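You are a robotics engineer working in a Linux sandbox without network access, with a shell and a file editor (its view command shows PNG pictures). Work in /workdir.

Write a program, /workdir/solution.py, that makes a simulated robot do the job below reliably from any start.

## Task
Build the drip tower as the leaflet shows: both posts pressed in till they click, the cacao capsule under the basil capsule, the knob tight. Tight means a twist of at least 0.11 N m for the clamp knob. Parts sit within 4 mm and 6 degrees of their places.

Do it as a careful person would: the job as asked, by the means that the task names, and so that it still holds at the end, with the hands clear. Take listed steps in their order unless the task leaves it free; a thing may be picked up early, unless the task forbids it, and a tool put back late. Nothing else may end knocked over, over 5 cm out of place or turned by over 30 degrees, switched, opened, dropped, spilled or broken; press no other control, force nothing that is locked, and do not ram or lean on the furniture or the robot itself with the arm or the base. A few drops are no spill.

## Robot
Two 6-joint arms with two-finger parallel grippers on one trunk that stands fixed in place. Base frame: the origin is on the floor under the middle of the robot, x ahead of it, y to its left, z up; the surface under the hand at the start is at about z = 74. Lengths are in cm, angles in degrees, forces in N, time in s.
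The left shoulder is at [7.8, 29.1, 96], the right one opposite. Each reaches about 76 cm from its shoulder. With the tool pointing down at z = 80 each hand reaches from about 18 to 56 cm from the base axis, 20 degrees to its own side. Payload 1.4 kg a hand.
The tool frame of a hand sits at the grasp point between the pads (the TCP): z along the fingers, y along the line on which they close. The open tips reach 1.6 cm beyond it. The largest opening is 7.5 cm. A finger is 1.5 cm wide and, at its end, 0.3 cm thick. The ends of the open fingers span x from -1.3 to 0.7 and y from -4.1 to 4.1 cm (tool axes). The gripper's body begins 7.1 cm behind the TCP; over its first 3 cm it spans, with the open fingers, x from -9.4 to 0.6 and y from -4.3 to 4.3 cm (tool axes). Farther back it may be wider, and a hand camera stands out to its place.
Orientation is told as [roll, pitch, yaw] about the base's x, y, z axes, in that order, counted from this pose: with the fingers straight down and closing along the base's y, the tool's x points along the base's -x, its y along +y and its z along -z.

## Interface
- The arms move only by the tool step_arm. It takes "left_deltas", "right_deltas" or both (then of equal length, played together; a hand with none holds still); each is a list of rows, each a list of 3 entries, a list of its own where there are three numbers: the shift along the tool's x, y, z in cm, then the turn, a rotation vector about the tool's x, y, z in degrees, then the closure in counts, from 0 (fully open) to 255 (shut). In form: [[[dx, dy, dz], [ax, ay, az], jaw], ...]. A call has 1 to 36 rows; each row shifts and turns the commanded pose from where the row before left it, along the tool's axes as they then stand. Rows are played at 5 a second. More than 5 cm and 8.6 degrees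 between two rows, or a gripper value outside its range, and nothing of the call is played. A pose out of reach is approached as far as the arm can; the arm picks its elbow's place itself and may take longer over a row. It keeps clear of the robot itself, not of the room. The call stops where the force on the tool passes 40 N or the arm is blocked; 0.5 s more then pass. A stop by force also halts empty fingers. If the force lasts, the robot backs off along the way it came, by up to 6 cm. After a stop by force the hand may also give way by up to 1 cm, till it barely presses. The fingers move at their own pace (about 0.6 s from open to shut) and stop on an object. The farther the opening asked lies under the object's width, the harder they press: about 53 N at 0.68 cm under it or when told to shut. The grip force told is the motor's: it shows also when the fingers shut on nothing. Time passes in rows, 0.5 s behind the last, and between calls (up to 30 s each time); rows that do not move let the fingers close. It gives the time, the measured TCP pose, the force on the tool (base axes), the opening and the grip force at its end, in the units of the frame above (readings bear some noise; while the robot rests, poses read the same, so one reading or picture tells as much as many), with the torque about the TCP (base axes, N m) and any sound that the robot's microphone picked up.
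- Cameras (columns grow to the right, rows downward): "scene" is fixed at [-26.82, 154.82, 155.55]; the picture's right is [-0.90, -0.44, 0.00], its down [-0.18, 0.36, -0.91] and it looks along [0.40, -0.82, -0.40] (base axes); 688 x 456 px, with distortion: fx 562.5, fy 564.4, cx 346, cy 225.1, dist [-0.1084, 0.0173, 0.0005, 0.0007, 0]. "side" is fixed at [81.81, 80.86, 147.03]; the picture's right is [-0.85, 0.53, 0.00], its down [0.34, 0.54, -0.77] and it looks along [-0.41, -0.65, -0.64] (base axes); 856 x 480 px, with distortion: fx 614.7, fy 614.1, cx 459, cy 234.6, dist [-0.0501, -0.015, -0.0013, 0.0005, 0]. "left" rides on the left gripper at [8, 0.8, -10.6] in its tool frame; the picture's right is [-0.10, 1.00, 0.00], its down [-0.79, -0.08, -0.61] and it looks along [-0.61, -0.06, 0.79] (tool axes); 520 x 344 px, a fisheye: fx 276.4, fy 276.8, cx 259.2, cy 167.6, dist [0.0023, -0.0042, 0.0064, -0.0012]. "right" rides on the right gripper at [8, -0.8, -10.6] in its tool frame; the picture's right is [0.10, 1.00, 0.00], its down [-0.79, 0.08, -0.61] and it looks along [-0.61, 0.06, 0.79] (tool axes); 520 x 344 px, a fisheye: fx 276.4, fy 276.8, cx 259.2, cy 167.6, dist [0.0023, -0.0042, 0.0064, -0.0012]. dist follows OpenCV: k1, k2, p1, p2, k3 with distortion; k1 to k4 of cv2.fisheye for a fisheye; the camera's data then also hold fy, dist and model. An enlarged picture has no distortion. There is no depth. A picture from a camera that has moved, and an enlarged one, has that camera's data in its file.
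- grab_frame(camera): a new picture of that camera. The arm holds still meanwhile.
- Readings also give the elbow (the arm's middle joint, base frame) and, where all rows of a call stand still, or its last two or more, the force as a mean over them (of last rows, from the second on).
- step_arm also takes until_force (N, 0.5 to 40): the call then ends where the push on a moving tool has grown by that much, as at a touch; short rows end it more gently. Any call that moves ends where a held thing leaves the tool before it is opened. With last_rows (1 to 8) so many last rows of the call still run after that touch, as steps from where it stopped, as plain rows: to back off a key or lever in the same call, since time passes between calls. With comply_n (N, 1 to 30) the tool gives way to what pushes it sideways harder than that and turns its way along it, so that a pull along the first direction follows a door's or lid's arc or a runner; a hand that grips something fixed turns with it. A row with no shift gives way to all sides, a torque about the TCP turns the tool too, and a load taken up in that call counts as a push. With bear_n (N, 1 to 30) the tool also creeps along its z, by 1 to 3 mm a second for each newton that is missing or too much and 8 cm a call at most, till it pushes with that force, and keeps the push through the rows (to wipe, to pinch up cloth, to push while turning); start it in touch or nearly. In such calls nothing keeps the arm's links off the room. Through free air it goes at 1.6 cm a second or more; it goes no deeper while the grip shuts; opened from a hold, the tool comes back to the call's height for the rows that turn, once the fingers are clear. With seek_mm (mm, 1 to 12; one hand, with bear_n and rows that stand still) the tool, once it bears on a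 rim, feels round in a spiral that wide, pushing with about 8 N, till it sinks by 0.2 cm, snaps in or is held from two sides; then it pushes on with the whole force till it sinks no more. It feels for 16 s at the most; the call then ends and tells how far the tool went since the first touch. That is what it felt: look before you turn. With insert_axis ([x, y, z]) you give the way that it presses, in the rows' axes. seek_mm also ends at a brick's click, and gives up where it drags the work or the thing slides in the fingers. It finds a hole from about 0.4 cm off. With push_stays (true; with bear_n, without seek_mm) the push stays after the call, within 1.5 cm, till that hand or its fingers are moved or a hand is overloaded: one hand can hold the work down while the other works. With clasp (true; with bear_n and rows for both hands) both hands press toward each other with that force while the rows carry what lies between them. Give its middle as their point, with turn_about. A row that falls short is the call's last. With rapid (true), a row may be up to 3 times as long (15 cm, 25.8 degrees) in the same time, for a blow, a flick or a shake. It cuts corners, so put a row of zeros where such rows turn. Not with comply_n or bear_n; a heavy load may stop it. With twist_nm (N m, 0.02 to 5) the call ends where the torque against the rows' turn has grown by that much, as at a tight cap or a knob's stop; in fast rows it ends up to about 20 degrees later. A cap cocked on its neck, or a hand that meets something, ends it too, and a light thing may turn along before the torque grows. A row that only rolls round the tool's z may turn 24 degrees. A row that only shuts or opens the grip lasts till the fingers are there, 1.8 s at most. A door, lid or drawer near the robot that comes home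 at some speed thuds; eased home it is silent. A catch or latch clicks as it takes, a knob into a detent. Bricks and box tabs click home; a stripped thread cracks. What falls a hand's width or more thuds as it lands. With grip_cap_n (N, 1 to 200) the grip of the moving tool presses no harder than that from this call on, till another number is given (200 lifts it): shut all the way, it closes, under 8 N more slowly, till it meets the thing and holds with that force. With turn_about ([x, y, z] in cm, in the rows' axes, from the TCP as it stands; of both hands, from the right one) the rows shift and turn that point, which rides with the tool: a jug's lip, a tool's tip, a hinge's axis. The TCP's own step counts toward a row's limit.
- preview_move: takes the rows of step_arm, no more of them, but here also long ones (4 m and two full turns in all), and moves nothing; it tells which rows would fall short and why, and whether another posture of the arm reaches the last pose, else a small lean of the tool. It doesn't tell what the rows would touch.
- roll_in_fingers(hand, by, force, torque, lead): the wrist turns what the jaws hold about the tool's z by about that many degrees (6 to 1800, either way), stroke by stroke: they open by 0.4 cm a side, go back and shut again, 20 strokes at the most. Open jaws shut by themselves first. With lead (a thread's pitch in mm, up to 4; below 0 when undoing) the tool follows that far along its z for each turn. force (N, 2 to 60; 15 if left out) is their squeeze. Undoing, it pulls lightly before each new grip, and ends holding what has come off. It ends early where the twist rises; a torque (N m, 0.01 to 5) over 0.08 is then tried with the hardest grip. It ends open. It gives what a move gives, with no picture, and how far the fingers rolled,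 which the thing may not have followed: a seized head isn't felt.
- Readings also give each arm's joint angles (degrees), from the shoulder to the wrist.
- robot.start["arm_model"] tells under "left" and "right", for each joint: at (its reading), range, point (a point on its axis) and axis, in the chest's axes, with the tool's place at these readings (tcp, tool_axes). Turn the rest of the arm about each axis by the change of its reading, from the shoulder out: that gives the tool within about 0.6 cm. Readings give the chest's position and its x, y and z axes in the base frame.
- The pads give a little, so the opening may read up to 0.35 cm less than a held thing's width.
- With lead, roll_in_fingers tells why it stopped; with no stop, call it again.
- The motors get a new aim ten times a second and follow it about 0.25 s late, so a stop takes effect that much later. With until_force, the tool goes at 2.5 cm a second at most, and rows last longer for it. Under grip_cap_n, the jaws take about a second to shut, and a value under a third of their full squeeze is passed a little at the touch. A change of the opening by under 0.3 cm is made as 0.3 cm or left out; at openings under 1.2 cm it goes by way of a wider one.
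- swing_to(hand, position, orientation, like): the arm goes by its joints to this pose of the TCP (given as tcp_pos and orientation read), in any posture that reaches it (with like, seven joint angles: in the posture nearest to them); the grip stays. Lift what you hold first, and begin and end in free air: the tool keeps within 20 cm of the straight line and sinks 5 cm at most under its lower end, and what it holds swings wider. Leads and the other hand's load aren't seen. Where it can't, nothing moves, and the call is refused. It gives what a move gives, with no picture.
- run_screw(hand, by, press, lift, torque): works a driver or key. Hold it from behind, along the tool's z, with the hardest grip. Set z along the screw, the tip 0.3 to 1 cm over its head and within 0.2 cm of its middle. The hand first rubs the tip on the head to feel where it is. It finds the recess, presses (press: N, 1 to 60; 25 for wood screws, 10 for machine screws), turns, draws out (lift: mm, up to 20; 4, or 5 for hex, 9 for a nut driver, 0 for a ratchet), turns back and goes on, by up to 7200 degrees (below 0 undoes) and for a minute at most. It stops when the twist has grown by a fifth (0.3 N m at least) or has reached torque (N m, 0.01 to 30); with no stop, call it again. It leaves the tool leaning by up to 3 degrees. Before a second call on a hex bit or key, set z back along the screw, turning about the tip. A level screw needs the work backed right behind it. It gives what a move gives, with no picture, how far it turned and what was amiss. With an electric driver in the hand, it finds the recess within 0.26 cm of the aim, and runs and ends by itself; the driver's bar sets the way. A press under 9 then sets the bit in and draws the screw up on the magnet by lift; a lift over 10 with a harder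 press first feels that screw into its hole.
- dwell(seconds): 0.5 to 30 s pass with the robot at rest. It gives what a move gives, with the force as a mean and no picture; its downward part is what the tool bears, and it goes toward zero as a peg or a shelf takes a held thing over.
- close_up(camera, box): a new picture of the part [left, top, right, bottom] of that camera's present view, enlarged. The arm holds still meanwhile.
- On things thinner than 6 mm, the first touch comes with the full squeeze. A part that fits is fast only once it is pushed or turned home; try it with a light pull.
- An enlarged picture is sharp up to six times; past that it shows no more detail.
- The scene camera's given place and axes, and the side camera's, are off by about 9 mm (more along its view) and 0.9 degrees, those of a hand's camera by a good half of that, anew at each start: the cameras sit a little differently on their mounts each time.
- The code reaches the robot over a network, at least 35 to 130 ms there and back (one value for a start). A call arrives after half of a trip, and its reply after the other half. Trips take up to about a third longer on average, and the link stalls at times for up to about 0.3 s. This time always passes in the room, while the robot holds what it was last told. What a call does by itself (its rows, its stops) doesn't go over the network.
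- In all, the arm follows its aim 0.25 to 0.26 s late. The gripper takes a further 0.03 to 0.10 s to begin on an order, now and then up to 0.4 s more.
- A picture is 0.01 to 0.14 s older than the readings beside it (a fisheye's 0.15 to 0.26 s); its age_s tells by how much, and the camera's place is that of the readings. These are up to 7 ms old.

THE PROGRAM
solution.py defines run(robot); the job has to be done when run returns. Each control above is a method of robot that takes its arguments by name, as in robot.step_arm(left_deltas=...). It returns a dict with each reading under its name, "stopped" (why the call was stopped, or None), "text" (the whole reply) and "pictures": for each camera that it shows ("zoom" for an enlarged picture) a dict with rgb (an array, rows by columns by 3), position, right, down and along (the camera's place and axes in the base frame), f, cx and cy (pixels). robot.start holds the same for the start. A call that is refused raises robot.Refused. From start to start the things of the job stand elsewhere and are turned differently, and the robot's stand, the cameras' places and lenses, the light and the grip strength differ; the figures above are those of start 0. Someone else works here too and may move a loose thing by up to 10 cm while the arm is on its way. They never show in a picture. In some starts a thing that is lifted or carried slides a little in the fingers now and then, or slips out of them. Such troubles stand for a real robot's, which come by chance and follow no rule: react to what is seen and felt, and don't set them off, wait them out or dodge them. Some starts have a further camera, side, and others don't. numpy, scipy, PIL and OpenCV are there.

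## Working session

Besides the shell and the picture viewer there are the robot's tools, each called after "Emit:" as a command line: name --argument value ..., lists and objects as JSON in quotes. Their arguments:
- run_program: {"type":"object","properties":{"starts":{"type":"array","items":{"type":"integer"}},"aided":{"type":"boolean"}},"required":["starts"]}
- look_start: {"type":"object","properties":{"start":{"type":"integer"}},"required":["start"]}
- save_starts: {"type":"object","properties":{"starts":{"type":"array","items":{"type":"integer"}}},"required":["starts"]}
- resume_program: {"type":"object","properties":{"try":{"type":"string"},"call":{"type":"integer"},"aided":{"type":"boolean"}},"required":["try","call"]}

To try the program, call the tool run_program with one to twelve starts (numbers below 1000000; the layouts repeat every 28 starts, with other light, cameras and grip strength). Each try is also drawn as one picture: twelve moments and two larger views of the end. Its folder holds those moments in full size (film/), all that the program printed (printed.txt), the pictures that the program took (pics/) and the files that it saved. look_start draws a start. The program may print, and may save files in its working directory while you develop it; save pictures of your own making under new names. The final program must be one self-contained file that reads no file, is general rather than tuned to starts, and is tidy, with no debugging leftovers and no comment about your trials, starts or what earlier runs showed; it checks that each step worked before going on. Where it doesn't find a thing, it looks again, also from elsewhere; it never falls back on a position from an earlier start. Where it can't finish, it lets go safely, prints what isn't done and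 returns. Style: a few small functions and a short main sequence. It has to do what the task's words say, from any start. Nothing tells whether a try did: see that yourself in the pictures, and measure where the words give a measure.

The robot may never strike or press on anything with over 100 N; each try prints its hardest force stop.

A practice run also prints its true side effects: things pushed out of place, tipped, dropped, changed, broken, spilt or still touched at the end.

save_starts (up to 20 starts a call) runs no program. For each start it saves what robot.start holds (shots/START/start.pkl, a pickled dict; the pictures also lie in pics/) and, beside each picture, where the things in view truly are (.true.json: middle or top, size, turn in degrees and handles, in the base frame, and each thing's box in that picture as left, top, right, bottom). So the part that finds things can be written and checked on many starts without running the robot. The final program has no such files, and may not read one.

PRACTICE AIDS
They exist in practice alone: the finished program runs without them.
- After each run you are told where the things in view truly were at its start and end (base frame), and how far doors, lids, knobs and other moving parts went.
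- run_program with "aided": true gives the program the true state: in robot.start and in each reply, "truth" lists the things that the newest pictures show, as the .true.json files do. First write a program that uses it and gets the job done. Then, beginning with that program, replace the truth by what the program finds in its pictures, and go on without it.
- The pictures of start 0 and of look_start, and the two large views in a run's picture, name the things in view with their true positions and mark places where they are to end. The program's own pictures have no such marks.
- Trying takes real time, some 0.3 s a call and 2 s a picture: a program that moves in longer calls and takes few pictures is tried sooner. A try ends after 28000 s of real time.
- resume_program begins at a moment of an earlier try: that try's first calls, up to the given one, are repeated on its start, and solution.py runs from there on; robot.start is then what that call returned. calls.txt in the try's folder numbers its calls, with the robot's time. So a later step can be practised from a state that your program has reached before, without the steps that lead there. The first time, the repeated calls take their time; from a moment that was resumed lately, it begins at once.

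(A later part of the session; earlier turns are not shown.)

```bash
cd /workdir/src; cat f_scene.py g_arm.py
```

```text
# ---------------------------------------------------------------- the scene: what is where, and what is in the way

TRUNK = Shape().solid(corners(24, 100, 84, 1), corners(24, 100, 97, 1))
CAMERA_BOOM = Shape().solid(corners(3, 3.6, -10.4, 8.3), corners(3, 3.6, -13.6, 8.3)).solid(
    corners(7, 1.4, -11.6, 3.5), corners(7, 1.4, -13, 3.5))
LIMBS = [Shape().solid(ring(3.8, -3, count=8), ring(3.8, length + 3, count=8)) for length in (UPPER_ARM, FOREARM)]
FOREARM_BALLS = np.array([[0, 0, z, 4.2] for z in np.linspace(3, FOREARM, 5)])
SEEN = .55


class View:
    """A picture from one arm's camera, with the postures of both arms at that moment."""

    def __init__(self, arm, picture, arms):
        self.arm, self.picture, self.postures = arm, picture, [(a, a.q, a.width) for a in arms]
        self.q, self.width = arm.q, arm.width

    @property
    def camera(self):
        return self.arm.frames(self.q)[6] @ self.arm.mount.T

    @cached_property
    def free(self):
        """A mask of the pixels that neither the hand nor the picture's border spoils."""
        mask = self.picture.mask(gripper_shape(round(self.width, 1)).solids[:-1], inv(self.arm.mount.T))
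        mask[int(self.picture.pixels(np.array([0, .5, 1]))[Y]):] = 0
        return mask

    def __enter__(self):
        self.now = [(arm, arm.q, arm.width) for arm, _, _ in self.postures]
        self.restore(self.postures)

    def __exit__(self, *_):
        self.restore(self.now)

    @staticmethod
    def restore(postures):
        for arm, q, arm.width in postures:
            arm.set_joints(q)


class Scene:
    def __init__(self):
        self.belief, self.arms, self.at_rest = Belief(), [], True
        self.built, self.tried, self.clicked, self.lost = [], [], False, None
        self.things = {name: Thing(self.belief, name, shape) for name, shape in SHAPES.items()}

    def __getitem__(self, name):
        return self.things[name]

    def note(self, reply, at_rest):
        self.at_rest, self.clicked = at_rest, self.clicked or bool(re.search('heard:.*(snap|click)', reply['text']))
        for arm in self.arms:
            arm.read(reply)

    def forget(self, thing):
        thing.put(thing.pose, np.zeros(6))
        thing.known, self.lost = False, thing

    def known(self, but=()):
        return [thing for thing in self.things.values() if thing.known and thing not in but]

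    def loose(self, but=()):
        """The parts that lie on the table by themselves."""
        return [thing for thing in self.known([*but, *self.built]) if not thing.holder and thing.name != BASE
                and thing.name not in RACKED and apply(thing.pose, thing.shape.skin)[:, Z].min() < TABLE + .3]

    @staticmethod
    def arm_shapes(arm):
        frames = arm.frames(arm.q)
        return [(gripper_shape(round(arm.width, 1)), arm.pose), (CAMERA_BOOM, arm.pose), *zip(LIMBS, frames[1:3])]

    def screens(self, arm, but=()):
        """All that may hide something from the arm's camera, with poses from that camera."""
        back = inv(arm.camera)
        screens = [(thing.shape, back @ thing.pose, .04) for thing in self.known(but)]
        for other in self.arms:
            shapes = self.arm_shapes(other)
            screens += [(shape, back @ T, .12) for shape, T in (shapes[:1] if other is arm else shapes)]
        return screens

    def furniture(self, but=()):
        """The things that no hand holds, and the robot's trunk, as shapes with poses."""
        return [(thing.shape, thing.pose) for thing in self.known(but) if not thing.holder] + [(TRUNK, np.eye(4))]

    def obstacles(self, arm):
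        """All that the arm must keep clear of."""
        load = [(thing.shape, thing.pose) for thing in self.known() if thing.holder is arm.other]
        return self.furniture() + self.arm_shapes(arm.other) + load

    def relative(self, arm, thing):
        """The thing's pose from the arm's camera, and the slopes of its error."""
        return inv(arm.camera) @ thing.pose, adjoint(inv(thing.pose)) @ (thing.slopes() - arm.camera_slopes())

    def fit(self, arm, picture, thing):
        T, J = self.relative(arm, thing)
        return Fit(picture, thing.shape, T, J @ self.belief.cov @ J.T, self.screens(arm, [thing]))

    def absorb(self, arm, thing, fit):
        def residual():
            T, J = self.relative(arm, thing)
            return between(T, fit.T) + fit.remainder(), J
        self.belief.update(residual, fit.noise())

    def watch(self, arm, picture, things):
        """Corrects the estimate by those of the things that show where they are expected. Returns their fits."""
        fits = {}
        for thing in things:
            fits[thing] = fit = self.fit(arm, picture, thing)
            if fit.score > SEEN:
                self.absorb(arm, thing, fit)
        return fits

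    def watch_fingers(self, arm, picture):
        """Corrects the camera's place on the hand by the fingers' outline."""
        def relative():
            return inv(arm.mount.T), self.belief.slopes((arm.mount, -adjoint(arm.mount.T)))

        def residual():
            T, J = relative()
            return between(T, fit.T) + fit.remainder(), J
        T, J = relative()
        fit = Fit(picture, gripper_shape(arm.width), T, J @ self.belief.cov @ J.T, [], self_hiding=False)
        if fit.score > .7:
            self.belief.update(residual, fit.noise() + np.diag(spread(.04, .04, .15, .15) ** 2))
        return fit.score > .7


def clearance(balls, obstacles, table=True):
    """For each row of balls (middle and radius), the least distance to the obstacles; at most 4 cm."""
    points, radii = balls[..., :3].reshape(-1, 3), balls[..., 3].ravel()
    gaps = np.minimum(points[:, Z] - TABLE if table else np.inf, radii + 4)
    for shape, T in obstacles:
        middle, radius = shape.bounds
        near = np.flatnonzero(np.square(points - apply(T, middle)).sum(1) < np.square(radius + gaps))
        if len(near):
            local = apply(inv(T), points[near])
            gaps[near] = np.min([gaps[near]] + [solid.distance(local) for solid in shape.solids], 0)
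    return (gaps - radii).reshape(balls.shape[:-1]).min(-1)


def carry(T, balls):
    """The balls moved to each of the poses T."""
    points = apply(T, balls[:, :3])
    return np.concatenate([points, np.broadcast_to(balls[:, 3:], points.shape[:-1] + (1,))], -1)


def as_balls(points):
    return np.c_[points, np.zeros(len(points))]


# ---------------------------------------------------------------- moving an arm

TRAVEL = np.array([.8, .8, .6, .45, .35, .22])        # cm of the hand's travel per degree of each joint
STIFFNESS = np.array([157, 157, 157, 23, 17.5, 17.5])  # N cm per degree
SLACK = np.array([.5, .9, .9, 1, 1, 1])               # degrees that surely overcome a joint's friction
ROW_UNITS = np.repeat([1, 1 / DEG], 3)
FULL_OPENING = 7.5


class Stopped(Trouble):
    """The robot has ended a move early."""


def extent(moves):
    """The size of twists in cm, with two degrees counting as one cm."""
    return np.maximum(norm(moves[..., :3], axis=-1), norm(moves[..., 3:], axis=-1) / DEG / 2)


def eased(length):
    """Fractions of a move that starts and ends gently and has steps of at most 1 / length."""
    u = np.linspace(0, 1, 1 + int(np.ceil(1.3 * length + 1e-6)))[1:]
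    return u - .3 * np.sin(2 * np.pi * u) / (2 * np.pi)


class Arm(ArmModel):
    def __init__(self, robot, scene, name):
        super().__init__(scene.belief, 1 if name == 'left' else -1)
        self.robot, self.scene, self.name, self.opening = robot, scene, name, FULL_OPENING
        self.random = np.random.default_rng(0)
        scene.arms.append(self)
        self.read(robot.start)
        self.lens = as_picture(robot.start['pictures'][name])
        self.start_afresh()

    def start_afresh(self):
        """At the start and after a stop, the commanded pose is the measured one."""
        self.command, self.sent, self.bias = self.q, links(self.side, self.q)[6], np.zeros(6)

    @property
    def other(self):
        return next(arm for arm in self.scene.arms if arm is not self)

    @property
    def held(self):
        return next((thing for thing in self.scene.known() if thing.holder is self), None)

    @property
    def home(self):
        return shift(30, 47 * self.side, 102) @ pointing(30 * self.side, 20)

    def read(self, reply):
        R = Rotation.from_euler('xyz', reply[self.name + '_orientation'], degrees=True).as_matrix()
        self.read_pose(pose(R, reply[self.name + '_tcp_pos']) @ pointing(0, 0))
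        self.width, self.squeeze = reply[self.name + '_gripper_width'], reply[self.name + '_finger_force']

    def read_pose(self, T):
        q = solve_joints(self.side, inv(shoulder(self.side)) @ T)
        if np.isfinite(q).all():
            self.set_joints(q)

    def row_to(self, q):
        """The robot rounds rows to hundredths; each row makes up for what those before it have lost."""
        row = (between(self.sent, links(self.side, q)[6]) * ROW_UNITS).round(2)
        self.command, self.sent = q, self.sent @ twist(row / ROW_UNITS)
        return [row[:3].tolist(), row[3:].tolist(), round(255 * (1 - self.opening / FULL_OPENING))]

    def play(self, path, **options):
        """Sends the joint readings of path as rows."""
        for first in range(0, len(path), 36):
            before = self.command, self.sent
            try:
                reply = self.robot.step_arm(**{self.name + '_deltas': [*map(self.row_to, path[first:first + 36])]}, **options)
            except self.robot.Refused as refusal:
                self.command, self.sent = before
                raise Trouble(str(refusal)) from refusal
            self.scene.note(reply, at_rest=False)
            if reply['stopped']:
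                self.start_afresh()
                raise Stopped(reply['stopped'])

    def by_joints(self, a, b, step):
        """A path from posture a to posture b on which the tool makes about step cm a row."""
        tools = links(self.side, np.linspace(a, b, 9))[:, 6]
        return a + np.outer(eased(8 * extent(between(tools[:-1], tools[1:])).max() / step), b - a)

    def slide(self, T, step=1.0, load=0):
        """Moves the tool straight to T, about step cm a row; load is added to the joints' aim."""
        start = self.tool_at(self.command)
        move = between(start, self.tool_at(self.reach(T) + self.bias + load))
        self.play(self.reach(np.array([start @ twist(u * move) for u in eased(extent(move) / step)])))

    def reach(self, T):
        q = self.joints_for(T)
        if np.min(joint_room(q)) < 0:
            raise Trouble(f'the {self.name} arm cannot reach that far')
        return q

    def aim(self, T, step=1.0):
        """Slides to T through free air, and learns how far friction and weight hold the joints back on such a way."""
        self.slide(T, step)
        self.bias = self.bias + self.reach(T) - self.q

    def drop_to(self, T, tip):
        """Comes down to T from a little higher till the tip is in place. Each time, the joints run and lag alike."""
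        goal = self.reach(T)
        away = self.reach(shift(z=1.2) @ T) - goal
        for gain in (1, .7, .5, .5):
            far = goal + self.bias + np.where(away < -.05, -1, 1) * np.maximum(np.abs(away), SLACK)
            self.play(np.vstack([self.by_joints(self.command, far, 1), far, self.by_joints(far, goal + self.bias, .4)]))
            self.bias = self.bias + gain * (goal - self.q)
            if norm((apply(self.pose, tip) - apply(T, tip)) * [1, 1, .3]) < .07:
                return

    def wiggle(self, centre, radius, yaw):
        """Circles and twists round the present aim, so that a part that has caught at centre slips in."""
        u = np.linspace(0, 1, 25)[1:]
        swell = np.sin(np.pi * u).clip(0) ** .5
        x, y = radius * swell * [np.cos(5 * np.pi * u), np.sin(5 * np.pi * u)]
        moves = shift(*centre) @ shift(x, y) @ turn(Z, yaw * swell * np.sin(8 * np.pi * u)) @ shift(*-centre)
        self.play(self.command + self.reach(moves @ self.pose) - self.reach(self.pose))

    def load(self, point, force, torque=(0, 0, 0), q=None):
        """How far the joints give, in degrees, when the hand exerts a force (N) at the point and a torque (N cm)."""
        points, axes = joint_lines(self.side, self.frames(self.q if q is None else q))
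        return (np.cross(axes, point - points) @ force + axes @ torque) / STIFFNESS

    def relax(self):
        """Takes back all push."""
        self.bias = np.zeros(6)
        self.slide(self.pose)

    def set_opening(self, opening, **options):
        self.opening = opening
        self.play(np.array([self.command] * 2), **options)

    def grip(self, force):
        """Shuts the fingers gently, then presses with this force."""
        for cap in sorted({min(force, 20), force}):
            self.set_opening(0, grip_cap_n=cap)

    def balls(self, q, width):
        frames = self.frames(q)
        return np.concatenate([carry(frames[..., 6, :, :], gripper_balls(width)),
                               carry(frames[..., 2, :, :], FOREARM_BALLS)], -2)

    def room(self, q, obstacles):
        """The clearance of the arm and its load at the postures q."""
        widths = {round(self.width, 1)} | (set() if self.held else {self.opening})
        balls = [self.balls(q, width) for width in widths]
        if self.held:
            balls.append(carry(self.tool_at(q) @ self.held.T, as_balls(self.held.shape.skin)))
        return clearance(np.concatenate(balls, -2), obstacles)

    def route(self, goal, margin):
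        """Corners of a way to the posture goal that keeps a margin, except close to its ends."""
        obstacles, ends = self.scene.obstacles(self), np.array([self.q, goal])
        moves = [(shift(z=up), back) for up in (3, 8, 15, 24) for back in (0, 5, 13)]
        tools = [lift @ shift(*-back * outward) @ T for T in self.tool_at(ends) for lift, back in moves
                 for outward in [np.r_[(T - self.root.T)[:2, 3] / norm((T - self.root.T)[:2, 3]), 0]]]
        near = self.joints_for(np.array(tools + [self.home]))
        near = near[joint_room(near) > 2]
        mixed = self.random.dirichlet(np.full(len(near), .05), 40) @ near + self.random.normal(0, 9, (40, 6))
        vias = np.vstack([near, mixed[joint_room(mixed) > 2]])
        nodes = np.vstack([ends, vias[self.room(vias, obstacles) > margin]])
        costs = norm((nodes[:, None] - nodes) * TRAVEL, axis=2) + 3
        tight, checked = self.room(ends, obstacles), set()
        while True:
            total, previous = dijkstra(costs, indices=1, return_predecessors=True)
            if not np.isfinite(total[0]):
                return None
            way = [0]
            while way[-1] != 1:
                way.append(previous[way[-1]])
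            for a, b in set(zip(way, way[1:])) - checked:
                q = np.linspace(nodes[a], nodes[b], int(costs[a, b] / 1.2))
                need = np.min(tight - .15 + .08 * margin * norm((q[:, None] - ends) * TRAVEL, axis=2), 1)
                if (self.room(q, obstacles) < np.minimum(need, margin)).any():
                    costs[a, b] = costs[b, a] = np.inf
                    break
                checked.add((a, b))
            else:
                return nodes[way[1:]]

    def travel(self, T):
        """Moves the tool to T round all that is known."""
        goal = self.reach(T)
        for margin in (3, 2, 1.2):
            way = self.route(goal, margin)
            if way is not None:
                self.bias = np.zeros(6)
                return self.play(np.vstack([self.by_joints(a, b, 3.5) for a, b in zip([self.command, *way], way)]))
        raise Trouble(f'there is no free way for the {self.name} arm')

    def park(self):
        if extent(between(self.pose, self.home)) > 3:
            self.travel(self.home)

    def rest(self, seconds):
        self.scene.note(self.robot.dwell(seconds=seconds), at_rest=True)

    def snap(self, box=None):
        """A view from the hand's camera, of all it sees or enlarged from a box."""
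        if not self.scene.at_rest:
            self.rest(.5)
        reply = (self.robot.grab_frame(camera=self.name) if box is None else
                 self.robot.close_up(camera=self.name, box=[int(b) for b in box]))
        data = next(iter(reply['pictures'].values()))
        axes = Rotation.from_matrix(np.c_[data['right'], data['down'], data['along']]).as_matrix()
        self.read_pose(pose(axes, data['position']) @ inv(camera_mount(self.side)))
        return View(self, as_picture(data), self.scene.arms)
```

```bash
cd /workdir/src; cat h_find.py i_look.py
```

```text
# ---------------------------------------------------------------- finding the things

SURVEY = [  # swing from the shoulder (outward), distance from it, height, the tool's turn beyond the swing, its tilt
    (28, 26, 96, 10, -4), (-5, 23, 94, -25, -10), (-45, 28, 96, 15, -3), (-48, 40, 100, 25, 8), (-30, 47, 100, -15, 18),
    (-22, 36, 101, 0, 14), (-8, 46, 99, 22, 15), (8, 36, 100, -15, 12), (20, 44, 100, -5, 16)]
UPPER_HALVES = (30, 0, 280, 230), (240, 0, 490, 230)
WHOLE_TABLE = (16, -64), (88, 72)
USUAL_SCORE = {FLASK: .76, GLASS: .82, RESERVOIR: .8, LID: .88, SPREADER: .9, KNOB: .9}
TINTS = {  # a ring on the part, and the range of its tint there, beyond the table's
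    CACAO: (ring(1.3, 2.1), (.15, -1), (2, 2)), BASIL: (ring(1.3, 2.1), (-2, .3), (-.1, 2)),
    RESERVOIR: (ring(3.1, 3.2), (-1, .3), (2, 2))}


class TopView:
    """What several views show of level planes over a region of the table, with the known things left out."""
    CELL, BORDER = .2, 120

    def __init__(self, views, region, known=()):
        self.origin = np.array(region[0], float)
        self.cells = (np.subtract(region[1], region[0]) / self.CELL / 8).astype(int) * 8
        self.sources, self.fields = [], {}
        for view in views:
            masks = [view.picture.mask(thing.shape.solids, inv(view.camera) @ thing.pose) for thing in known]
            self.sources.append((view.picture, view.camera, np.min([view.free] + masks, 0)))

    def place(self, row, column):
        return self.origin + self.CELL * np.array([row, column])

    def planes(self, height):
        """For each view, the plane at this height as an image (rows along x), and how much each cell counts."""
        grid = np.moveaxis(np.mgrid[3.5:self.cells[0]:8, 3.5:self.cells[1]:8], 0, -1) * self.CELL + self.origin
        points = np.dstack([grid, np.full(grid.shape[:2], TABLE + height)])
        for picture, camera, free in self.sources:
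            seen = apply(inv(camera), points)
            maps = np.dstack([picture.pixels(seen), 1 / (1 + (norm(seen, axis=2) / 40) ** 6)]).astype(np.float32)
            u, v, weight = cv2.split(cv2.resize(maps, tuple(self.cells[::-1])))
            yield cv2.remap(picture.smooth, u, v, cv2.INTER_LINEAR), weight * cv2.remap(free, u, v, cv2.INTER_NEAREST)

    def field(self, height):
        """The two layers of the views' mean edge field in the plane at this height, with an empty border."""
        if height not in self.fields:
            total, weights = 0, .05
            for image, weight in self.planes(height):
                total, weights = total + edge_field(image) * weight[..., None], weights + weight
            field = cv2.GaussianBlur(total / weights[..., None], (0, 0), .8)
            self.fields[height] = [np.pad(layer, self.BORDER) for layer in cv2.split(field)]
        return self.fields[height]

    def candidates(self, shape, count):
        """The poses on the table at which an upright shape's level edges show best."""
        level = np.abs(shape.directions[:, Z]) < .01
        yaws, stride = (np.arange(0, 360, 5), 2) if shape.symmetry < 4 else ([0], 1)
        points, directions, scores = shape.points[level][::stride], shape.directions[level][::stride], []
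        for yaw in yaws:
            spots, tangents, score = apply(turn(Z, yaw), points), apply(turn(Z, yaw), directions), 0
            starts = np.round(spots[:, :2] / self.CELL).astype(int) + self.BORDER
            for (i, j), z, (a, b) in zip(starts, spots[:, Z], doubled(tangents)):
                window = np.s_[i:i + self.cells[0]:stride, j:j + self.cells[1]:stride]
                score = score + a * self.field(round(z * 4) / 4)[0][window] - b * self.field(round(z * 4) / 4)[1][window]
            scores.append(score)
        which = np.argmax(scores, 0)
        return [shift(*self.place(stride * i, stride * j), TABLE) @ turn(Z, yaws[which[i, j]])
                for i, j in peaks(np.max(scores, 0), 11, count)]

    def busy_spots(self, count):
        """The places with the most edges, not counting long straight lines."""
        total, weights = 0, .05
        for image, weight in self.planes(2):
            field = edge_field(image, 3) * weight[..., None]
            lines = norm(cv2.GaussianBlur(field, (0, 0), 30), axis=2)
            total = total + cv2.GaussianBlur(norm(field, axis=2), (0, 0), 10) - 2 * lines
            weights = weights + cv2.blur(weight, (31, 31))
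        return [self.place(i, j) for i, j in peaks(total / weights, 31, count)]


def peaks(image, size, count):
    rows, columns = np.nonzero(image == cv2.dilate(image, np.ones((size, size), np.uint8)))
    order = np.argsort(-image[rows, columns])[:count]
    return zip(rows[order], columns[order])


def survey(arm, stray):
    """Views of the arm's side of the table: from each free place a whole picture and two enlarged ones."""
    views = []
    for swing, distance, height, extra, tilt in SURVEY + stray * arm.random.uniform(-1, 1, np.shape(SURVEY)) * [12, 4, 3, 15, 6]:
        place = shoulder(arm.side) @ turn(Z, swing * arm.side) @ shift(distance, 0, height - 96)
        T = place @ pointing(extra * arm.side, tilt)
        if joint_room(arm.joints_for(T)) > 3 and arm.room(arm.joints_for(T), arm.scene.obstacles(arm)) > 3:
            with suppress(Trouble):
                arm.travel(T)
                views += [arm.snap(box) for box in (None, *UPPER_HALVES)]
    arm.park()
    return views


def survey_all(scene, stray=0):
    for arm in scene.arms:
        arm.opening = FULL_OPENING
        arm.park()
    return [view for arm in scene.arms for view in survey(arm, stray)]


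def wood_patches(view):
    """Poses for the base where a view shows a red-brown patch of about its size."""
    top = TopView([view], WHOLE_TABLE)
    image, weight = next(top.planes(2.95))
    tint = np.log(image[..., 0] + 5) - np.log(image[..., 2] + 5)
    for level in np.percentile(tint[weight > .1], 35) + [.2, .35, .5]:
        wood = cv2.morphologyEx(((tint > level) & (weight > .02)).astype(np.uint8), cv2.MORPH_OPEN, np.ones((13, 13)))
        for contour in cv2.findContours(wood, cv2.RETR_EXTERNAL, cv2.CHAIN_APPROX_SIMPLE)[0]:
            middle, sides, angle = cv2.minAreaRect(contour[..., ::-1].copy())
            short, long = np.sort(sides) * top.CELL
            if 8 < short < 16 and 14 < long < 27:
                for yaw in np.array([0, 180]) + angle + 90 * (sides[0] < sides[1]):
                    yield shift(*top.place(*middle), TABLE) @ turn(Z, yaw)


def find_base(scene, views):
    """Looks for the base with one arm that is not calibrated yet."""
    base, fits = scene[BASE], []
    for view in views:
        for T in wood_patches(view):
            with view:
                guess, prior = inv(view.arm.camera) @ T, np.diag(spread(1.2, 2, 4, 4) ** 2)
                fit = Fit(view.picture, base.shape, guess, prior, scene.screens(view.arm, [base]))
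            if fit.score > .65 and fit.count > 100 and (not base.known or abs(wrap(heading(T) - heading(base.T))) < 45):
                fits.append((fit.score ** 3 * fit.count, fit, view, T))
    if fits:
        _, fit, view, T = max(fits, key=lambda entry: entry[0])
        with view:
            if not base.known:
                base.put(T, spread(20, 0, 0, 30))
            scene.absorb(view.arm, base, fit)


def review(scene, views, things):
    """Corrects the estimate by the things in each of the views. Returns the things' mean score."""
    fits = []
    for view in views:
        with view:
            fits += scene.watch(view.arm, view.picture, things).values()
    return mean_score(fits)


def mean_score(fits):
    return sum(fit.score * fit.count for fit in fits) / (1 + sum(fit.count for fit in fits if fit.count >= 10))


def tints(picture, pixels):
    """How much more red than green, and green than blue, the pixels are."""
    return -np.diff(np.log(picture.sample(pixels[None])[0] + 8), axis=1)


def table_tint(views):
    points = np.moveaxis(np.mgrid[30:60:2, -45:55:2, TABLE:TABLE + 1], 0, -1).reshape(-1, 3)
    samples = []
    for view in views:
        pixels = view.picture.pixels(apply(inv(view.camera), points))
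        samples.append(tints(view.picture, pixels)[view.picture.shows(pixels) & (pixels[:, Y] < 120)])
    return np.median(np.vstack(samples), 0)


def right_colour(views, thing):
    patch, low, high = TINTS.get(thing.name, (ring(1, 0), -9, 9))
    points = apply(thing.pose, patch)
    tint = np.array([tints(v.picture, v.picture.pixels(apply(inv(v.camera), points))) - v.arm.grey for v in views])
    return ((tint > low) & (tint < high)).all(2).mean() > .2 or lean(thing.pose) > 45


def best_views(views, shape, T, count):
    """The views that show a shape at T largest and with little of it behind the fingers."""
    worth = []
    for view in views:
        points = apply(inv(view.camera) @ T, shape.skin)
        pixels = view.picture.pixels(points)
        column, row = pixels[view.picture.shows(pixels)].astype(int).T
        worth.append((view.free[row, column].sum() / len(points)) ** 2 * view.picture.focal[0] ** .5 / norm(points[0]))
    return [views[i] for i in np.argsort(worth)[::-1][:count] if worth[i] > .25 * max(worth)]


def suppose(scene, thing, T):
    """Takes a thing to rest on the table at about T; a rack with the parts still missing. Returns them all."""
    thing.put(T, spread(.3, .02, .2, 3) if lean(T) < 3 else spread(.4, .15, 3, 6))
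    parts = [scene[name] for name in RACKED.get(thing.name, ()) if not scene[name].known]
    for part in parts:
        part.put(T @ RACKED[thing.name][part.name], spread(.1, .05, 1, 2), like=thing)
    return [thing] + parts


def judge(scene, views, thing, T):
    """How well the views together bear out that the thing is at about T; 1 is as well as usual."""
    views, usual = best_views(views, thing.shape, T, 4), USUAL_SCORE.get(thing.name, .95)
    if not views or overlaps(scene, thing, T):
        return 0
    with scene.belief.trial():
        group = suppose(scene, thing, T)
        if review(scene, views, group) < .7 * usual or not right_colour(views, thing):
            return 0
        return review(scene, views, group) / usual - .1 * (lean(T) > 170)


def overlaps(scene, thing, T):
    others, middle = scene.known([thing]), apply(T, thing.shape.bounds[0])
    if any(norm((apply(other.pose, solid.middle) - middle)[:2]) < 2 for other in others for solid in other.shape.solids):
        return True
    return clearance(as_balls(apply(T, thing.shape.skin)), [(other.shape, other.pose) for other in others], False) < -.45


def accept_best(scene, views, guesses, least):
    """Of guesses (thing and pose), takes the convincing ones, best first."""
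    scores = [judge(scene, views, thing, T) for thing, T in guesses]
    for i in np.argsort(scores)[::-1]:
        thing, T = guesses[i]
        if scores[i] > least and not thing.known and not overlaps(scene, thing, T):
            review(scene, best_views(views, thing.shape, T, 6), suppose(scene, thing, T))


def resting_poses(shape):
    """The ways in which a shape can rest on the table, with its middle over the origin."""
    hull = ConvexHull(shape.skin[:, ::2])
    faces = norm(np.diff(hull.points[hull.simplices], axis=1)[:, 0], axis=1)
    leans = np.degrees(np.arctan2(hull.equations[:, 0], -hull.equations[:, 1]))[faces > 1.2].round()
    for T in turn(Y, np.unique(np.abs(np.r_[0, leans]))):
        T = shift(*-apply(T, shape.bounds[0])[:2], -apply(T, shape.skin)[:, Z].min()) @ T
        yield from turn(Z, np.arange(0, 360, 360 if abs(lean(T) - 90) > 85 and shape.symmetry > 4 else 15)) @ T


def spot_guesses(scene, views, thing, spots):
    """The poses in which the thing fits best near the spots."""
    fits = []
    for spot in spots:
        for view in best_views(views, thing.shape, shift(*spot, TABLE), 1):
            with scene.belief.trial(), view:
                for T in resting_poses(thing.shape):
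                    thing.put(shift(*spot, TABLE) @ T, spread(1.2, .1, 2 * (lean(T) > 1), 7))
                    fit = scene.fit(view.arm, view.picture, thing)
                    fits.append((fit.score * (fit.count > 30) + .1 * (lean(T) < 1), view.arm.camera @ fit.T))
    return [(thing, T) for _, T in sorted(fits, key=lambda entry: -entry[0])[:12]]


def upright_guesses(top, things):
    return [(thing, T @ flip) for thing in things if not thing.known for T in top.candidates(thing.shape, 8)
            for flip in turn(Z, [0, 180][:1 + (thing.name == POST_RACK)])]


def find(scene, views, things, region):
    """Looks for the things in a region of the views: upright first, then fallen over."""
    whole = [view for view in views if view.picture.fisheye is not None]
    for least in (.93, .87):
        accept_best(scene, views, upright_guesses(TopView(whole, region, scene.known()), things), least)
    for thing in things:
        if not thing.known:
            top = TopView(whole, region, scene.known())
            spots = top.busy_spots(int(top.cells.prod() ** .5 / 30))
            accept_best(scene, views, upright_guesses(top, [thing]) + spot_guesses(scene, views, thing, spots), .82)


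def learn_scene(scene, views):
    """Calibrates both arms on the base, ties the frame of the room to it, and finds all other things."""
    for arm in scene.arms:
        own = [view for view in views if view.arm is arm and view.picture.fisheye is not None]
        for view in own[:2]:
            with view:
                scene.watch_fingers(arm, view.picture)
        find_base(scene, own)
        arm.grey = table_tint(own)
    if scene[BASE].known:
        review(scene, [view for view in views if view.picture.fisheye is not None] * 2, [scene[BASE]])
        scene.belief.update(lambda: (np.zeros(6), scene[BASE].slopes()), 1e-6 * np.eye(6))
        racked = [name for parts in RACKED.values() for name in parts]
        find(scene, views, [t for t in scene.things.values() if not t.known and t.name not in racked], WHOLE_TABLE)
        review(scene, views, scene.known())


# ---------------------------------------------------------------- close looks

class Lost(Trouble):
    """A thing is not where it was seen last."""

    def __init__(self, thing):
        super().__init__(f'the {thing.name} is not where it was')
        self.thing = thing


def zoom(arm, point, radius):
    """A view enlarged to a ball round the point."""
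    seen = apply(inv(arm.camera), point)
    centre = arm.lens.pixels(seen)
    half = np.clip(1.15 * radius / norm(seen) * arm.lens.focal[0], 55, 170)
    centre = centre.clip(half + 1, arm.lens.size - half - 1)
    return arm.snap(np.r_[centre - half, centre + half])


def look(arm, point, radius, first=()):
    """Corrects the estimate by a close look round the point, beginning with the things in first. Returns the fits."""
    near = [thing for thing in arm.scene.known(first) if norm(thing.middle - point) < radius + thing.shape.bounds[1] + 3]
    return arm.scene.watch(arm, zoom(arm, point, radius).picture, [*first, *near])


def is_seen(thing, fit):
    return fit.score > .72 * USUAL_SCORE.get(thing.name, .95)


def viewpoint(arm, point, things, avoid=(), tilt=35):
    """A free pose from which the arm sees the things round the point, across the lines of sight in avoid."""
    scene = arm.scene
    azimuths, tilts, distances = (a.ravel() for a in np.meshgrid(np.arange(-150, 151, 10), np.arange(-5, 66, 10), (9, 13, 19)))
    tools = shift(*point) @ pointing(azimuths, tilts) @ shift(z=-distances)
    q, eyes = arm.joints_for(tools), apply(tools, arm.mount.T[None, :3, 3])[:, 0]
    sights = (point - eyes) / norm(point - eyes, axis=1, keepdims=True)
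    costs = ((tilts - tilt) / 30) ** 2 + distances / 10 + norm((q - arm.q) * TRAVEL, axis=1) / 100
    costs += sum(3 * (sights @ line / norm(line)) ** 4 for line in avoid)
    usable = np.flatnonzero(joint_room(q) > 6)
    usable = usable[arm.room(q[usable], scene.obstacles(arm)) > 3]
    if not len(usable):
        raise Trouble(f'the {arm.name} arm finds no place to look from')
    usable = usable[np.argsort(costs[usable])[:40]]
    screens = [(shape, T, -.05) for shape, T in scene.obstacles(arm)]
    for thing in things:
        points = apply(thing.pose, thing.shape.points)
        points = points[np.argsort(norm(points - point, axis=1))[:50]]
        costs[usable] += [4 * hidden(points, eye, screens).mean() for eye in eyes[usable]]
    return tools[usable[np.argmin(costs[usable])]]


def nearest_arm(scene, point):
    return min(scene.arms, key=lambda arm: bool(arm.held) * 100 + norm(arm.root.T[:2, 3] - point[:2]))


def views_round(arm, point, radius):
    """Whole and enlarged views of the table round a point, from three places."""
    views, sights, arm.opening = [], [], FULL_OPENING
    for _ in range(3):
        arm.travel(viewpoint(arm, point + [0, 0, 5], [], sights, tilt=10))
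        views += [arm.snap(), zoom(arm, point, radius)]
        sights.append(point - arm.camera[:3, 3])
    return views


def check_neighbours(scene, views):
    """Forgets the loose things that no longer show where the views should show them."""
    for thing in scene.known(scene.built):
        clear = [v for v in best_views(views, thing.shape, thing.pose, 3) if norm(v.camera[:3, 3] - thing.middle) < 40]
        fits = []
        for view in clear:
            with view:
                fits.append(scene.fit(view.arm, view.picture, thing))
        fits = [fit for fit in fits if fit.count > .3 * len(thing.shape.points)]
        if fits and not thing.holder and not any(is_seen(thing, fit) for fit in fits):
            thing.known = False


def search_views(scene, views, region):
    """Looks in a region of the views for all that is missing."""
    check_neighbours(scene, views)
    for rack, places in RACKED.items():
        guesses = [(scene[name], scene[rack].pose @ T) for name, T in places.items() if not scene[name].known]
        accept_best(scene, views, guesses if scene[rack].known else [], .85)
    find(scene, views, [thing for thing in scene.things.values() if not thing.known], region)


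def search(scene, thing):
    """Finds a thing again: round its last place first, then all over the table."""
    point = np.r_[thing.middle[:2], TABLE + 2]
    if point[X] > 15:
        arm = nearest_arm(scene, point)
        arm.other.park()
        with suppress(Trouble):
            search_views(scene, views_round(arm, point, 12), (point[:2] - 15, point[:2] + 15))
    if not thing.known:
        search_views(scene, survey_all(scene, stray=1), WHOLE_TABLE)
    if not thing.known:
        raise Trouble(f'the {thing.name} cannot be found')
```

```bash
cd /workdir/src; cat j_grasp.py k_handle.py l_base.py
```

```text
# ---------------------------------------------------------------- choosing grasps

def grip(z, width, x=0, azimuth=0, out=0):
    """Where the pads meet a part and how wide it is there; the part's z stays in the hand's middle plane."""
    return shift(x, 0, z) @ turn(Z, azimuth) @ shift(y=out), width


def arm_grips(neck):
    return [grip(.75, 1.7, neck, azimuth) for azimuth in (0, 180)] + [grip(.9, 3.1, 0, azimuth) for azimuth in (90, -90)]


def ring_grips(radius):
    return [grip(.75, .73, ARM_REACH, azimuth, out) for azimuth in range(0, 360, 20) for out in (radius, -radius)
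            if out * np.sin(azimuth * DEG) < 2]


GRIPS = {  # the squeeze and the grips
    FLASK: (25, [grip(2.7, 5.7), grip(6.1, 3.1)]), FUNNEL: (20, [grip(2.6, 4.9)]), GLASS: (25, [grip(5.5, 5.14)]),
    RESERVOIR: (25, [grip(5.2, 5.72), grip(6.2, 5.72)]), FILTER: (25, [grip(6.4, .5)]), CACAO: (15, [grip(1.6, 4.28)]),
    BASIL: (15, [grip(1.6, 4.28)]), SPREADER: (20, [grip(1.1, 5.15)]), LID: (20, [grip(1.1, 5.7)]),
    KNOB: (30, [grip(1.9, 3)]), NEEDLE: (20, [grip(7.45, 1.65)]), SMALL_ARM: (60, arm_grips(3.4)),
    LARGE_ARM: (60, arm_grips(3.2)), LONG_POST: (60, [grip(z, 2.7) for z in (7, 9.5, 12)]),
    SHORT_POST: (60, [grip(z, 2.7) for z in (6, 8.5)])}
ROUGH_GRIPS = {SMALL_ARM: ring_grips(3.1), LARGE_ARM: ring_grips(3.4)}  # good enough for a move on the table
TILTS = np.r_[-10:60:5, 60:121:10]
STAND_OFF = 7
Grasp = namedtuple('Grasp', 'cost arm T width')  # T is the tool's pose in the part's frame


def alike(shape):
    """The turns that leave a shape as it is."""
    return turn(Z, np.arange(shape.symmetry) * 360 / shape.symmetry)


def opening_for(width):
    return min(max(width + 1.7, 2.6), FULL_OPENING)


def grasp_costs(arm, thing, P, grasps, width, rise, obstacles):
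    """How awkward it is to take or leave the thing at P with each of the grasps; inf where it can't be done."""
    tools = P @ grasps
    q = arm.joints_for(np.array([tools, tools @ shift(z=-3), tools @ shift(z=-STAND_OFF), shift(z=rise) @ tools]))
    room, costs = joint_room(q).min(0), np.full(grasps.shape[:-2], np.inf)
    usable = room > 4
    if usable.any():
        q = q[:, usable]
        balls = arm.balls(q, opening_for(width))
        gaps = np.minimum(clearance(balls, obstacles, False).min(0), 2 * clearance(balls[:3], [(thing.shape, P)], False).min(0))
        over_table = balls[0, ..., Z] - balls[0, ..., 3] - TABLE - .7 * (balls[0, ..., 3] > 0)
        free = (gaps > .15) & (over_table.min(-1) > .05)
        costs[usable] = np.where(free, .5 / np.maximum(gaps, .1) + 12 / room[usable] + ((q[0, :, 4] - 90) / 50) ** 2
                                 + (q[0, :, 5] / 100) ** 2 + ((180 - lean(tools[usable]) - 15) / 35) ** 2, np.inf)
    return costs


def rise_from(scene, thing, P):
    """How far the thing has to be lifted from P to come free."""
    heights = np.arange(2, 13)
    free = clearance(carry(shift(z=heights) @ P, as_balls(thing.shape.skin)), scene.furniture([thing])) > 1
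    return heights[free.argmax()]


def ways_to_take(scene, thing, grips, obstacles):
    """The grasps by which the thing can be taken: the best one for each arm, grip and tilt. Those tried before rank lower."""
    ways, rise = [], rise_from(scene, thing, thing.pose)
    for arm, (place, width) in itertools.product(scene.arms, grips):
        grasps = alike(thing.shape) @ place @ pointing(0, TILTS[:, None]) @ inv(PAD)
        costs = grasp_costs(arm, thing, thing.pose, grasps, width, rise, obstacles)
        for T in scene.tried:
            costs += 3 * (norm((thing.pose @ grasps - T) * [1, 1, 1, .2], axis=(2, 3)) < .6)
        ways += [Grasp(row.min(), arm, T[row.argmin()], width) for row, T in zip(costs, grasps) if row.min() < np.inf]
    return sorted(ways, key=lambda way: way.cost)


def plan_transfer(scene, thing, ways, P, rise):
    """Of the ways to take the thing, the best one by which it can also be left at P, coming from rise above."""
    best, obstacles = Grasp(np.inf, None, None, 0), scene.furniture([thing])
    for way in ways:
        if way.cost < best.cost:
            cost = way.cost + grasp_costs(way.arm, thing, P, alike(thing.shape) @ way.T, way.width, rise, obstacles).min()
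            best = min(best, way._replace(cost=cost), key=lambda plan: plan.cost)
    return best if best.arm else None


def best_turn(arm, thing, P, rise):
    """Of the turns that leave the held thing as it is, the one that suits the hand best at P."""
    turns = alike(thing.shape)
    costs = grasp_costs(arm, thing, P, turns @ inv(thing.T), arm.width, rise, arm.scene.furniture())
    if not np.isfinite(costs).any():
        raise Trouble(f'the {thing.name} cannot be set down as it is held')
    return turns[costs.argmin()]


def rest_places(scene, thing, keep_out):
    """Poses on free parts of the table, best first: near, roomy, upright, and turned the way the tower needs."""
    spots = shift(*np.mgrid[34:53:3, -44:47:3].reshape(2, -1), TABLE)
    ways = [(abs(yaw) / 15, turn(Z, 180 + yaw)) for yaw in (range(-135, 136, 15) if thing.shape.symmetry == 1 else [0])]
    if lean(thing.pose) > 10 and not thing.holder:
        ways += [(6 + abs(yaw) / 15, turn(Z, 180 + yaw) @ turn(Y, lean(thing.pose))) for yaw in range(-120, 121, 30)]
    places = []
    for cost, way in ways:
        poses = spots @ shift(*-apply(way, thing.shape.bounds[0])[:2], -apply(way, thing.shape.skin)[:, Z].min()) @ way
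        balls = carry(poses, np.c_[thing.shape.skin, np.full(len(thing.shape.skin), 2)])
        gaps = 2 + clearance(balls, scene.furniture([thing]) + keep_out, False)
        radii = np.min([norm(spots[:, :2, 3] - arm.root.T[:2, 3], axis=1) for arm in scene.arms], 0)
        costs = cost + 12 / np.maximum(gaps, .1) + norm(spots[:, :3, 3] - thing.middle, axis=1) / 15 + np.abs(radii - 38) / 8
        costs += 20 * (balls[..., X].min(1) < 29)
        places += [(costs[i], poses[i]) for i in np.argsort(costs)[:25] if gaps[i] > 2]
    return [P for _, P in sorted(places, key=lambda place: place[0])]


# ---------------------------------------------------------------- taking and leaving a part

SLIP = spread(.15, .15, 2, 2)


def sight(arm, thing, sigma):
    """A close look at a thing that may have moved by about sigma."""
    radius = thing.shape.bounds[1] + 1.5
    thing.shake(sigma)
    if not is_seen(thing, look(arm, thing.middle, radius, [thing])[thing]):
        thing.shake(4 * sigma)
        if not is_seen(thing, look(arm, thing.middle, radius + 2, [thing])[thing]):
            raise Lost(thing)


def reach_for(thing, grasp):
    """Brings the open fingers round the thing."""
    arm = grasp.arm
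    arm.scene.tried.append(thing.pose @ grasp.T)
    arm.other.park()
    arm.opening = opening_for(grasp.width)
    arm.travel(thing.pose @ grasp.T @ shift(z=-STAND_OFF))
    sight(arm, thing, spread(.15, .02, .3, 2) if lean(thing.pose) < 4 else SLIP)
    arm.aim(thing.pose @ grasp.T @ shift(z=-2.5), 1.5)
    sight(arm, thing, spread(.03, .01, .1, .3))
    arm.slide(thing.pose @ grasp.T, .6)


def close_on(thing, grasp, force):
    grasp.arm.grip(force)
    if not -.5 < grasp.arm.width - grasp.width < .35:
        raise Lost(thing)


def take(thing, grasp):
    """Picks the thing up and lifts it free."""
    arm = grasp.arm
    reach_for(thing, grasp)
    close_on(thing, grasp, GRIPS[thing.name][0])
    thing.origin, arm.scene.clicked = thing.pose, False
    thing.put(thing.pose, spread(.1, .05, 1, 1.5), like=thing, holder=arm)
    lift_free(arm)
    sight(arm, thing, SLIP / 2)


def lift_free(arm):
    arm.slide(shift(z=rise_from(arm.scene, arm.held, arm.held.pose)) @ arm.pose, .7)


def let_go(arm, width):
    """Opens the hand and draws it back."""
    arm.relax()
    if thing := arm.held:
        thing.put(thing.pose, spread(.06, .06, .7, .7), like=thing)
    arm.set_opening(opening_for(width))
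    ways = arm.pose @ shift(z=-np.arange(0, STAND_OFF + 1))
    arm.slide(ways[np.minimum.accumulate(joint_room(arm.joints_for(ways)) > 1).sum() - 1])


def lower(arm, P, up, most, least=3):
    """Lowers the held thing along up till it bears on P with the least force. Returns how far above P it stays.

    Where it sticks on the way, it is wiggled, and pressed with the most force at most.
    """
    thing, force, step = arm.held, 0, .4

    def height():
        return (thing.pose - P)[:3, 3] @ up
    while force <= most and height() > -.6 and (height() > .25 or force < least):
        before = height()
        arm.slide(shift(*(before - step) * up) @ P @ inv(thing.T), .3, arm.load(P[:3, 3], -force * up))
        if force > 2 and before - height() < step / 2:
            arm.wiggle(thing.pose[:3, 3], .3 + force / 30, 3 * (thing.shape.symmetry < 24))
        stuck = before - height() < step / 2
        force, step = (force + 1.5, .3) if stuck else (max(force - 1.5, 0), np.clip(height(), .3, min(step + .1, 1)))
    return height()


def put_down(arm, P):
    """Sets the held thing down at P."""
    thing, rise = arm.held, rise_from(arm.scene, arm.held, P)
    P = P @ best_turn(arm, thing, P, rise + 1)
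    arm.travel(shift(z=rise + 1) @ P @ inv(thing.T))
    with suppress(Lost):
        sight(arm, thing, SLIP)
    arm.aim(shift(z=rise - 1.2) @ P @ inv(thing.T), .6)
    lower(arm, P, np.array([0, 0, 1]), 3)
    let_go(arm, arm.width)
    sight(arm, thing, SLIP)


def put_back(arm):
    """Sets the held thing down where it came from, or else on a free place."""
    scene, thing = arm.scene, arm.held
    arm.relax()
    with suppress(Trouble):
        lift_free(arm)
    arm.other.park()
    for P in [thing.origin] + rest_places(scene, thing, []):
        if plan_transfer(scene, thing, [Grasp(0, arm, inv(thing.T), arm.width)], P, rise_from(scene, thing, P) + 1):
            return put_down(arm, P)
    raise Trouble(f'there is no place for the {thing.name}')


def clear_hands(scene):
    """After a move that has failed, gets both hands empty and clear."""
    for arm in scene.arms:
        arm.rest(1)
        if arm.held and arm.width < .25:
            scene.forget(arm.held)
        if arm.held:
            put_back(arm)
        elif not arm.opening or arm.room(arm.q, scene.furniture()) < 1:
            let_go(arm, arm.width)


def set_aside(scene, thing, keep_out=()):
    """Moves a loose thing to a free and handy place on the table, or else a neighbour that is in the way."""
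    grips = GRIPS[thing.name][1] + ROUGH_GRIPS.get(thing.name, [])
    ways = ways_to_take(scene, thing, grips, scene.furniture([thing]))
    for P in rest_places(scene, thing, list(keep_out))[:200] if ways else ():
        if grasp := plan_transfer(scene, thing, ways, P, 3):
            take(thing, grasp)
            return put_down(grasp.arm, P)
    for other in sorted(scene.loose([thing]), key=lambda other: norm(other.middle - thing.middle))[:3]:
        if len(ways_to_take(scene, thing, grips, scene.furniture([thing, other]))) > len(ways):
            return set_aside(scene, other, [*keep_out, (Shape().solid(ring(9, -5), ring(9, 5)), shift(*thing.middle))])
    raise Trouble(f'the {thing.name} cannot be taken from where it is')


# ---------------------------------------------------------------- drawing the base into the reach of both arms

BASE_GOAL = np.array([39, -4, 180])
BASE_METRIC = np.array([1, 1, 9 * DEG])  # weighs x, y and yaw as friction does
BASE_WALL = 2.8                          # between the recess and a long side
BASE_HOLDS = np.array([shift(RECESS_X, y, 2.4 + .3 * np.sin(tilt * DEG)) @ pointing(azimuth, tilt) @ shift(-.4, 0, -1.45)
                       for y in (4.4, -4.4) for azimuth in (0, 180) for tilt in range(0, 66, 5)])


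def flat_pose(place):
    return shift(place[..., 0], place[..., 1], TABLE) @ turn(Z, place[..., 2])


def flat_place(thing):
    return np.r_[thing.pose[:2, 3], heading(thing.pose) % 360]


def base_gaps(places, thing):
    """How near the base comes to the thing at each of its places (x, y, yaw)."""
    points = apply(thing.pose, thing.shape.skin)
    local = apply(inv(flat_pose(places)), points[points[:, Z] < TABLE + 8][::2])
    return norm((np.abs(local[..., :2]) - [10, 5.8]).clip(0), axis=-1).min(-1)


def plan_drag(scene):
    """A way for the base (rows of x, y, yaw) that passes the racks, and the loose things that are in that way."""
    base, random = scene[BASE], np.random.default_rng(0)
    start = flat_place(base)
    offsets = random.uniform(-1, 1, (1500, 3)) * [2.5, 4, 12]
    goals = BASE_GOAL + offsets
    vias = start + (goals - start) * random.uniform(-.2, 1.2, (1500, 3)).clip(0, 1) + random.normal(0, 1, (1500, 3)) * [3, 5, 0]
    vias[:, 0] = vias[:, 0].clip(34, max(start[0], 45))
    ways = np.concatenate([np.linspace(start, vias, 10, False), np.linspace(vias, goals, 10)]).swapaxes(0, 1)
    costs = norm(np.diff(ways, axis=1) * [1, 1, .2], axis=2).sum(1) / 25 + norm(offsets / [2.5, 4, 12], axis=1) / 2
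    blocks = {}
    for thing in scene.known([base]):
        gaps = base_gaps(ways, thing)
        need = np.minimum(np.linspace(gaps[0, 0] - .3, gaps[0, 0] + 6, 20), np.r_[[2] * 19, 3])
        blocks[thing] = (gaps < need).any(1)
        costs += blocks[thing] * (100 if thing not in scene.loose() else 2 if thing.name == RESERVOIR else 1)
    best = costs.argmin()
    if costs[best] > 100:
        raise Trouble('there is no free way for the base')
    return ways[best], [thing for thing in blocks if blocks[thing][best]]


def fine(way):
    """The way in steps of at most 1 cm."""
    along = np.r_[0, norm(np.diff(way, axis=0) * BASE_METRIC, axis=1).cumsum()]
    return np.array([np.interp(np.linspace(0, along[-1], int(along[-1]) + 2), along, c) for c in way.T]).T


def plan_stroke(scene, way):
    """The arm, and its pose in the base's frame, that can follow most of the way; and for how many steps."""
    plans, tools = [], flat_pose(way)[:, None] @ BASE_HOLDS
    for arm in scene.arms:
        q = arm.joints_for(np.concatenate([tools[:1] @ shift(z=-5), tools]))
        usable = np.minimum.accumulate(joint_room(q) > 10)
        usable[usable] = clearance(arm.balls(q[usable], 4.5), scene.furniture([scene[BASE]])) > 1
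        counts = np.minimum.accumulate(usable).sum(0) - 1
        worth = np.minimum(counts, 25) / (1 + ((170 - lean(BASE_HOLDS)) / 25) ** 2 + 10 / joint_room(q[1]).clip(1))
        worth *= counts >= min(4, len(way))
        plans.append((worth.max(), arm, BASE_HOLDS[worth.argmax()], counts[worth.argmax()]))
    worth, *plan = max(plans, key=lambda plan: plan[0])
    if worth <= 0:
        raise Trouble('the base cannot be reached')
    return plan


def draw_along(arm, base, way):
    """Draws the held base along the way, a centimetre at a time, with no more force than it takes."""
    force = 6
    for _ in range(len(way) + 12):
        place = flat_place(base)
        move = way[min(norm((way - place) * BASE_METRIC, axis=1).argmin() + 3, len(way) - 1)] - place
        length = norm(move * BASE_METRIC)
        if length < 1 or force > 26 or abs(arm.width - BASE_WALL) > .6:
            return
        x, y, torque = force * move / length * BASE_METRIC ** 2 / [1, 1, DEG]
        load = arm.load(base.middle, (x, y, 0), (0, 0, torque)) + arm.load(arm.pose[:3, 3], (0, 0, -2))
        arm.slide(flat_pose(place + move / length) @ inv(base.T), load=load)
        force += np.clip(2.5 - 2.5 * norm((flat_place(base) - place) * BASE_METRIC), -2, 2)


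def drag(arm, base, hold, way):
    """Pinches the base by the wall of its recess and draws it along the way."""
    arm.other.park()
    arm.opening = opening_for(BASE_WALL)
    arm.travel(base.pose @ hold @ shift(z=-5))
    sight(arm, base, spread(.15, 0, 0, 1))
    arm.aim(shift(z=1.2) @ base.pose @ hold)
    arm.slide(shift(z=-.3) @ base.pose @ hold, .3)
    arm.grip(60)
    base.put(base.pose, spread(.1, 0, 0, 1), like=base, holder=arm)
    with suppress(Trouble):
        arm.relax()
        draw_along(arm, base, way)
        arm.relax()
    base.put(flat_pose(flat_place(base)), spread(.7, 0, 0, 5))
    let_go(arm, BASE_WALL)
    sight(arm, base, spread(.3, 0, 0, 2))


def base_is_near(scene):
    return (np.abs(flat_place(scene[BASE]) - BASE_GOAL) < [4, 6, 17]).all()


def bring_base_nearer(scene):
    """One move toward having the base in place: a thing out of its way, or a stroke."""
    way, blockers = plan_drag(scene)
    if blockers:
        swept = [(SHAPES[BASE], T) for T in flat_pose(way[::-2])]
        return set_aside(scene, min(blockers, key=lambda thing: thing.middle[X]), swept)
    arm, hold, count = plan_stroke(scene, fine(way))
    drag(arm, scene[BASE], hold, fine(way)[:count])
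```

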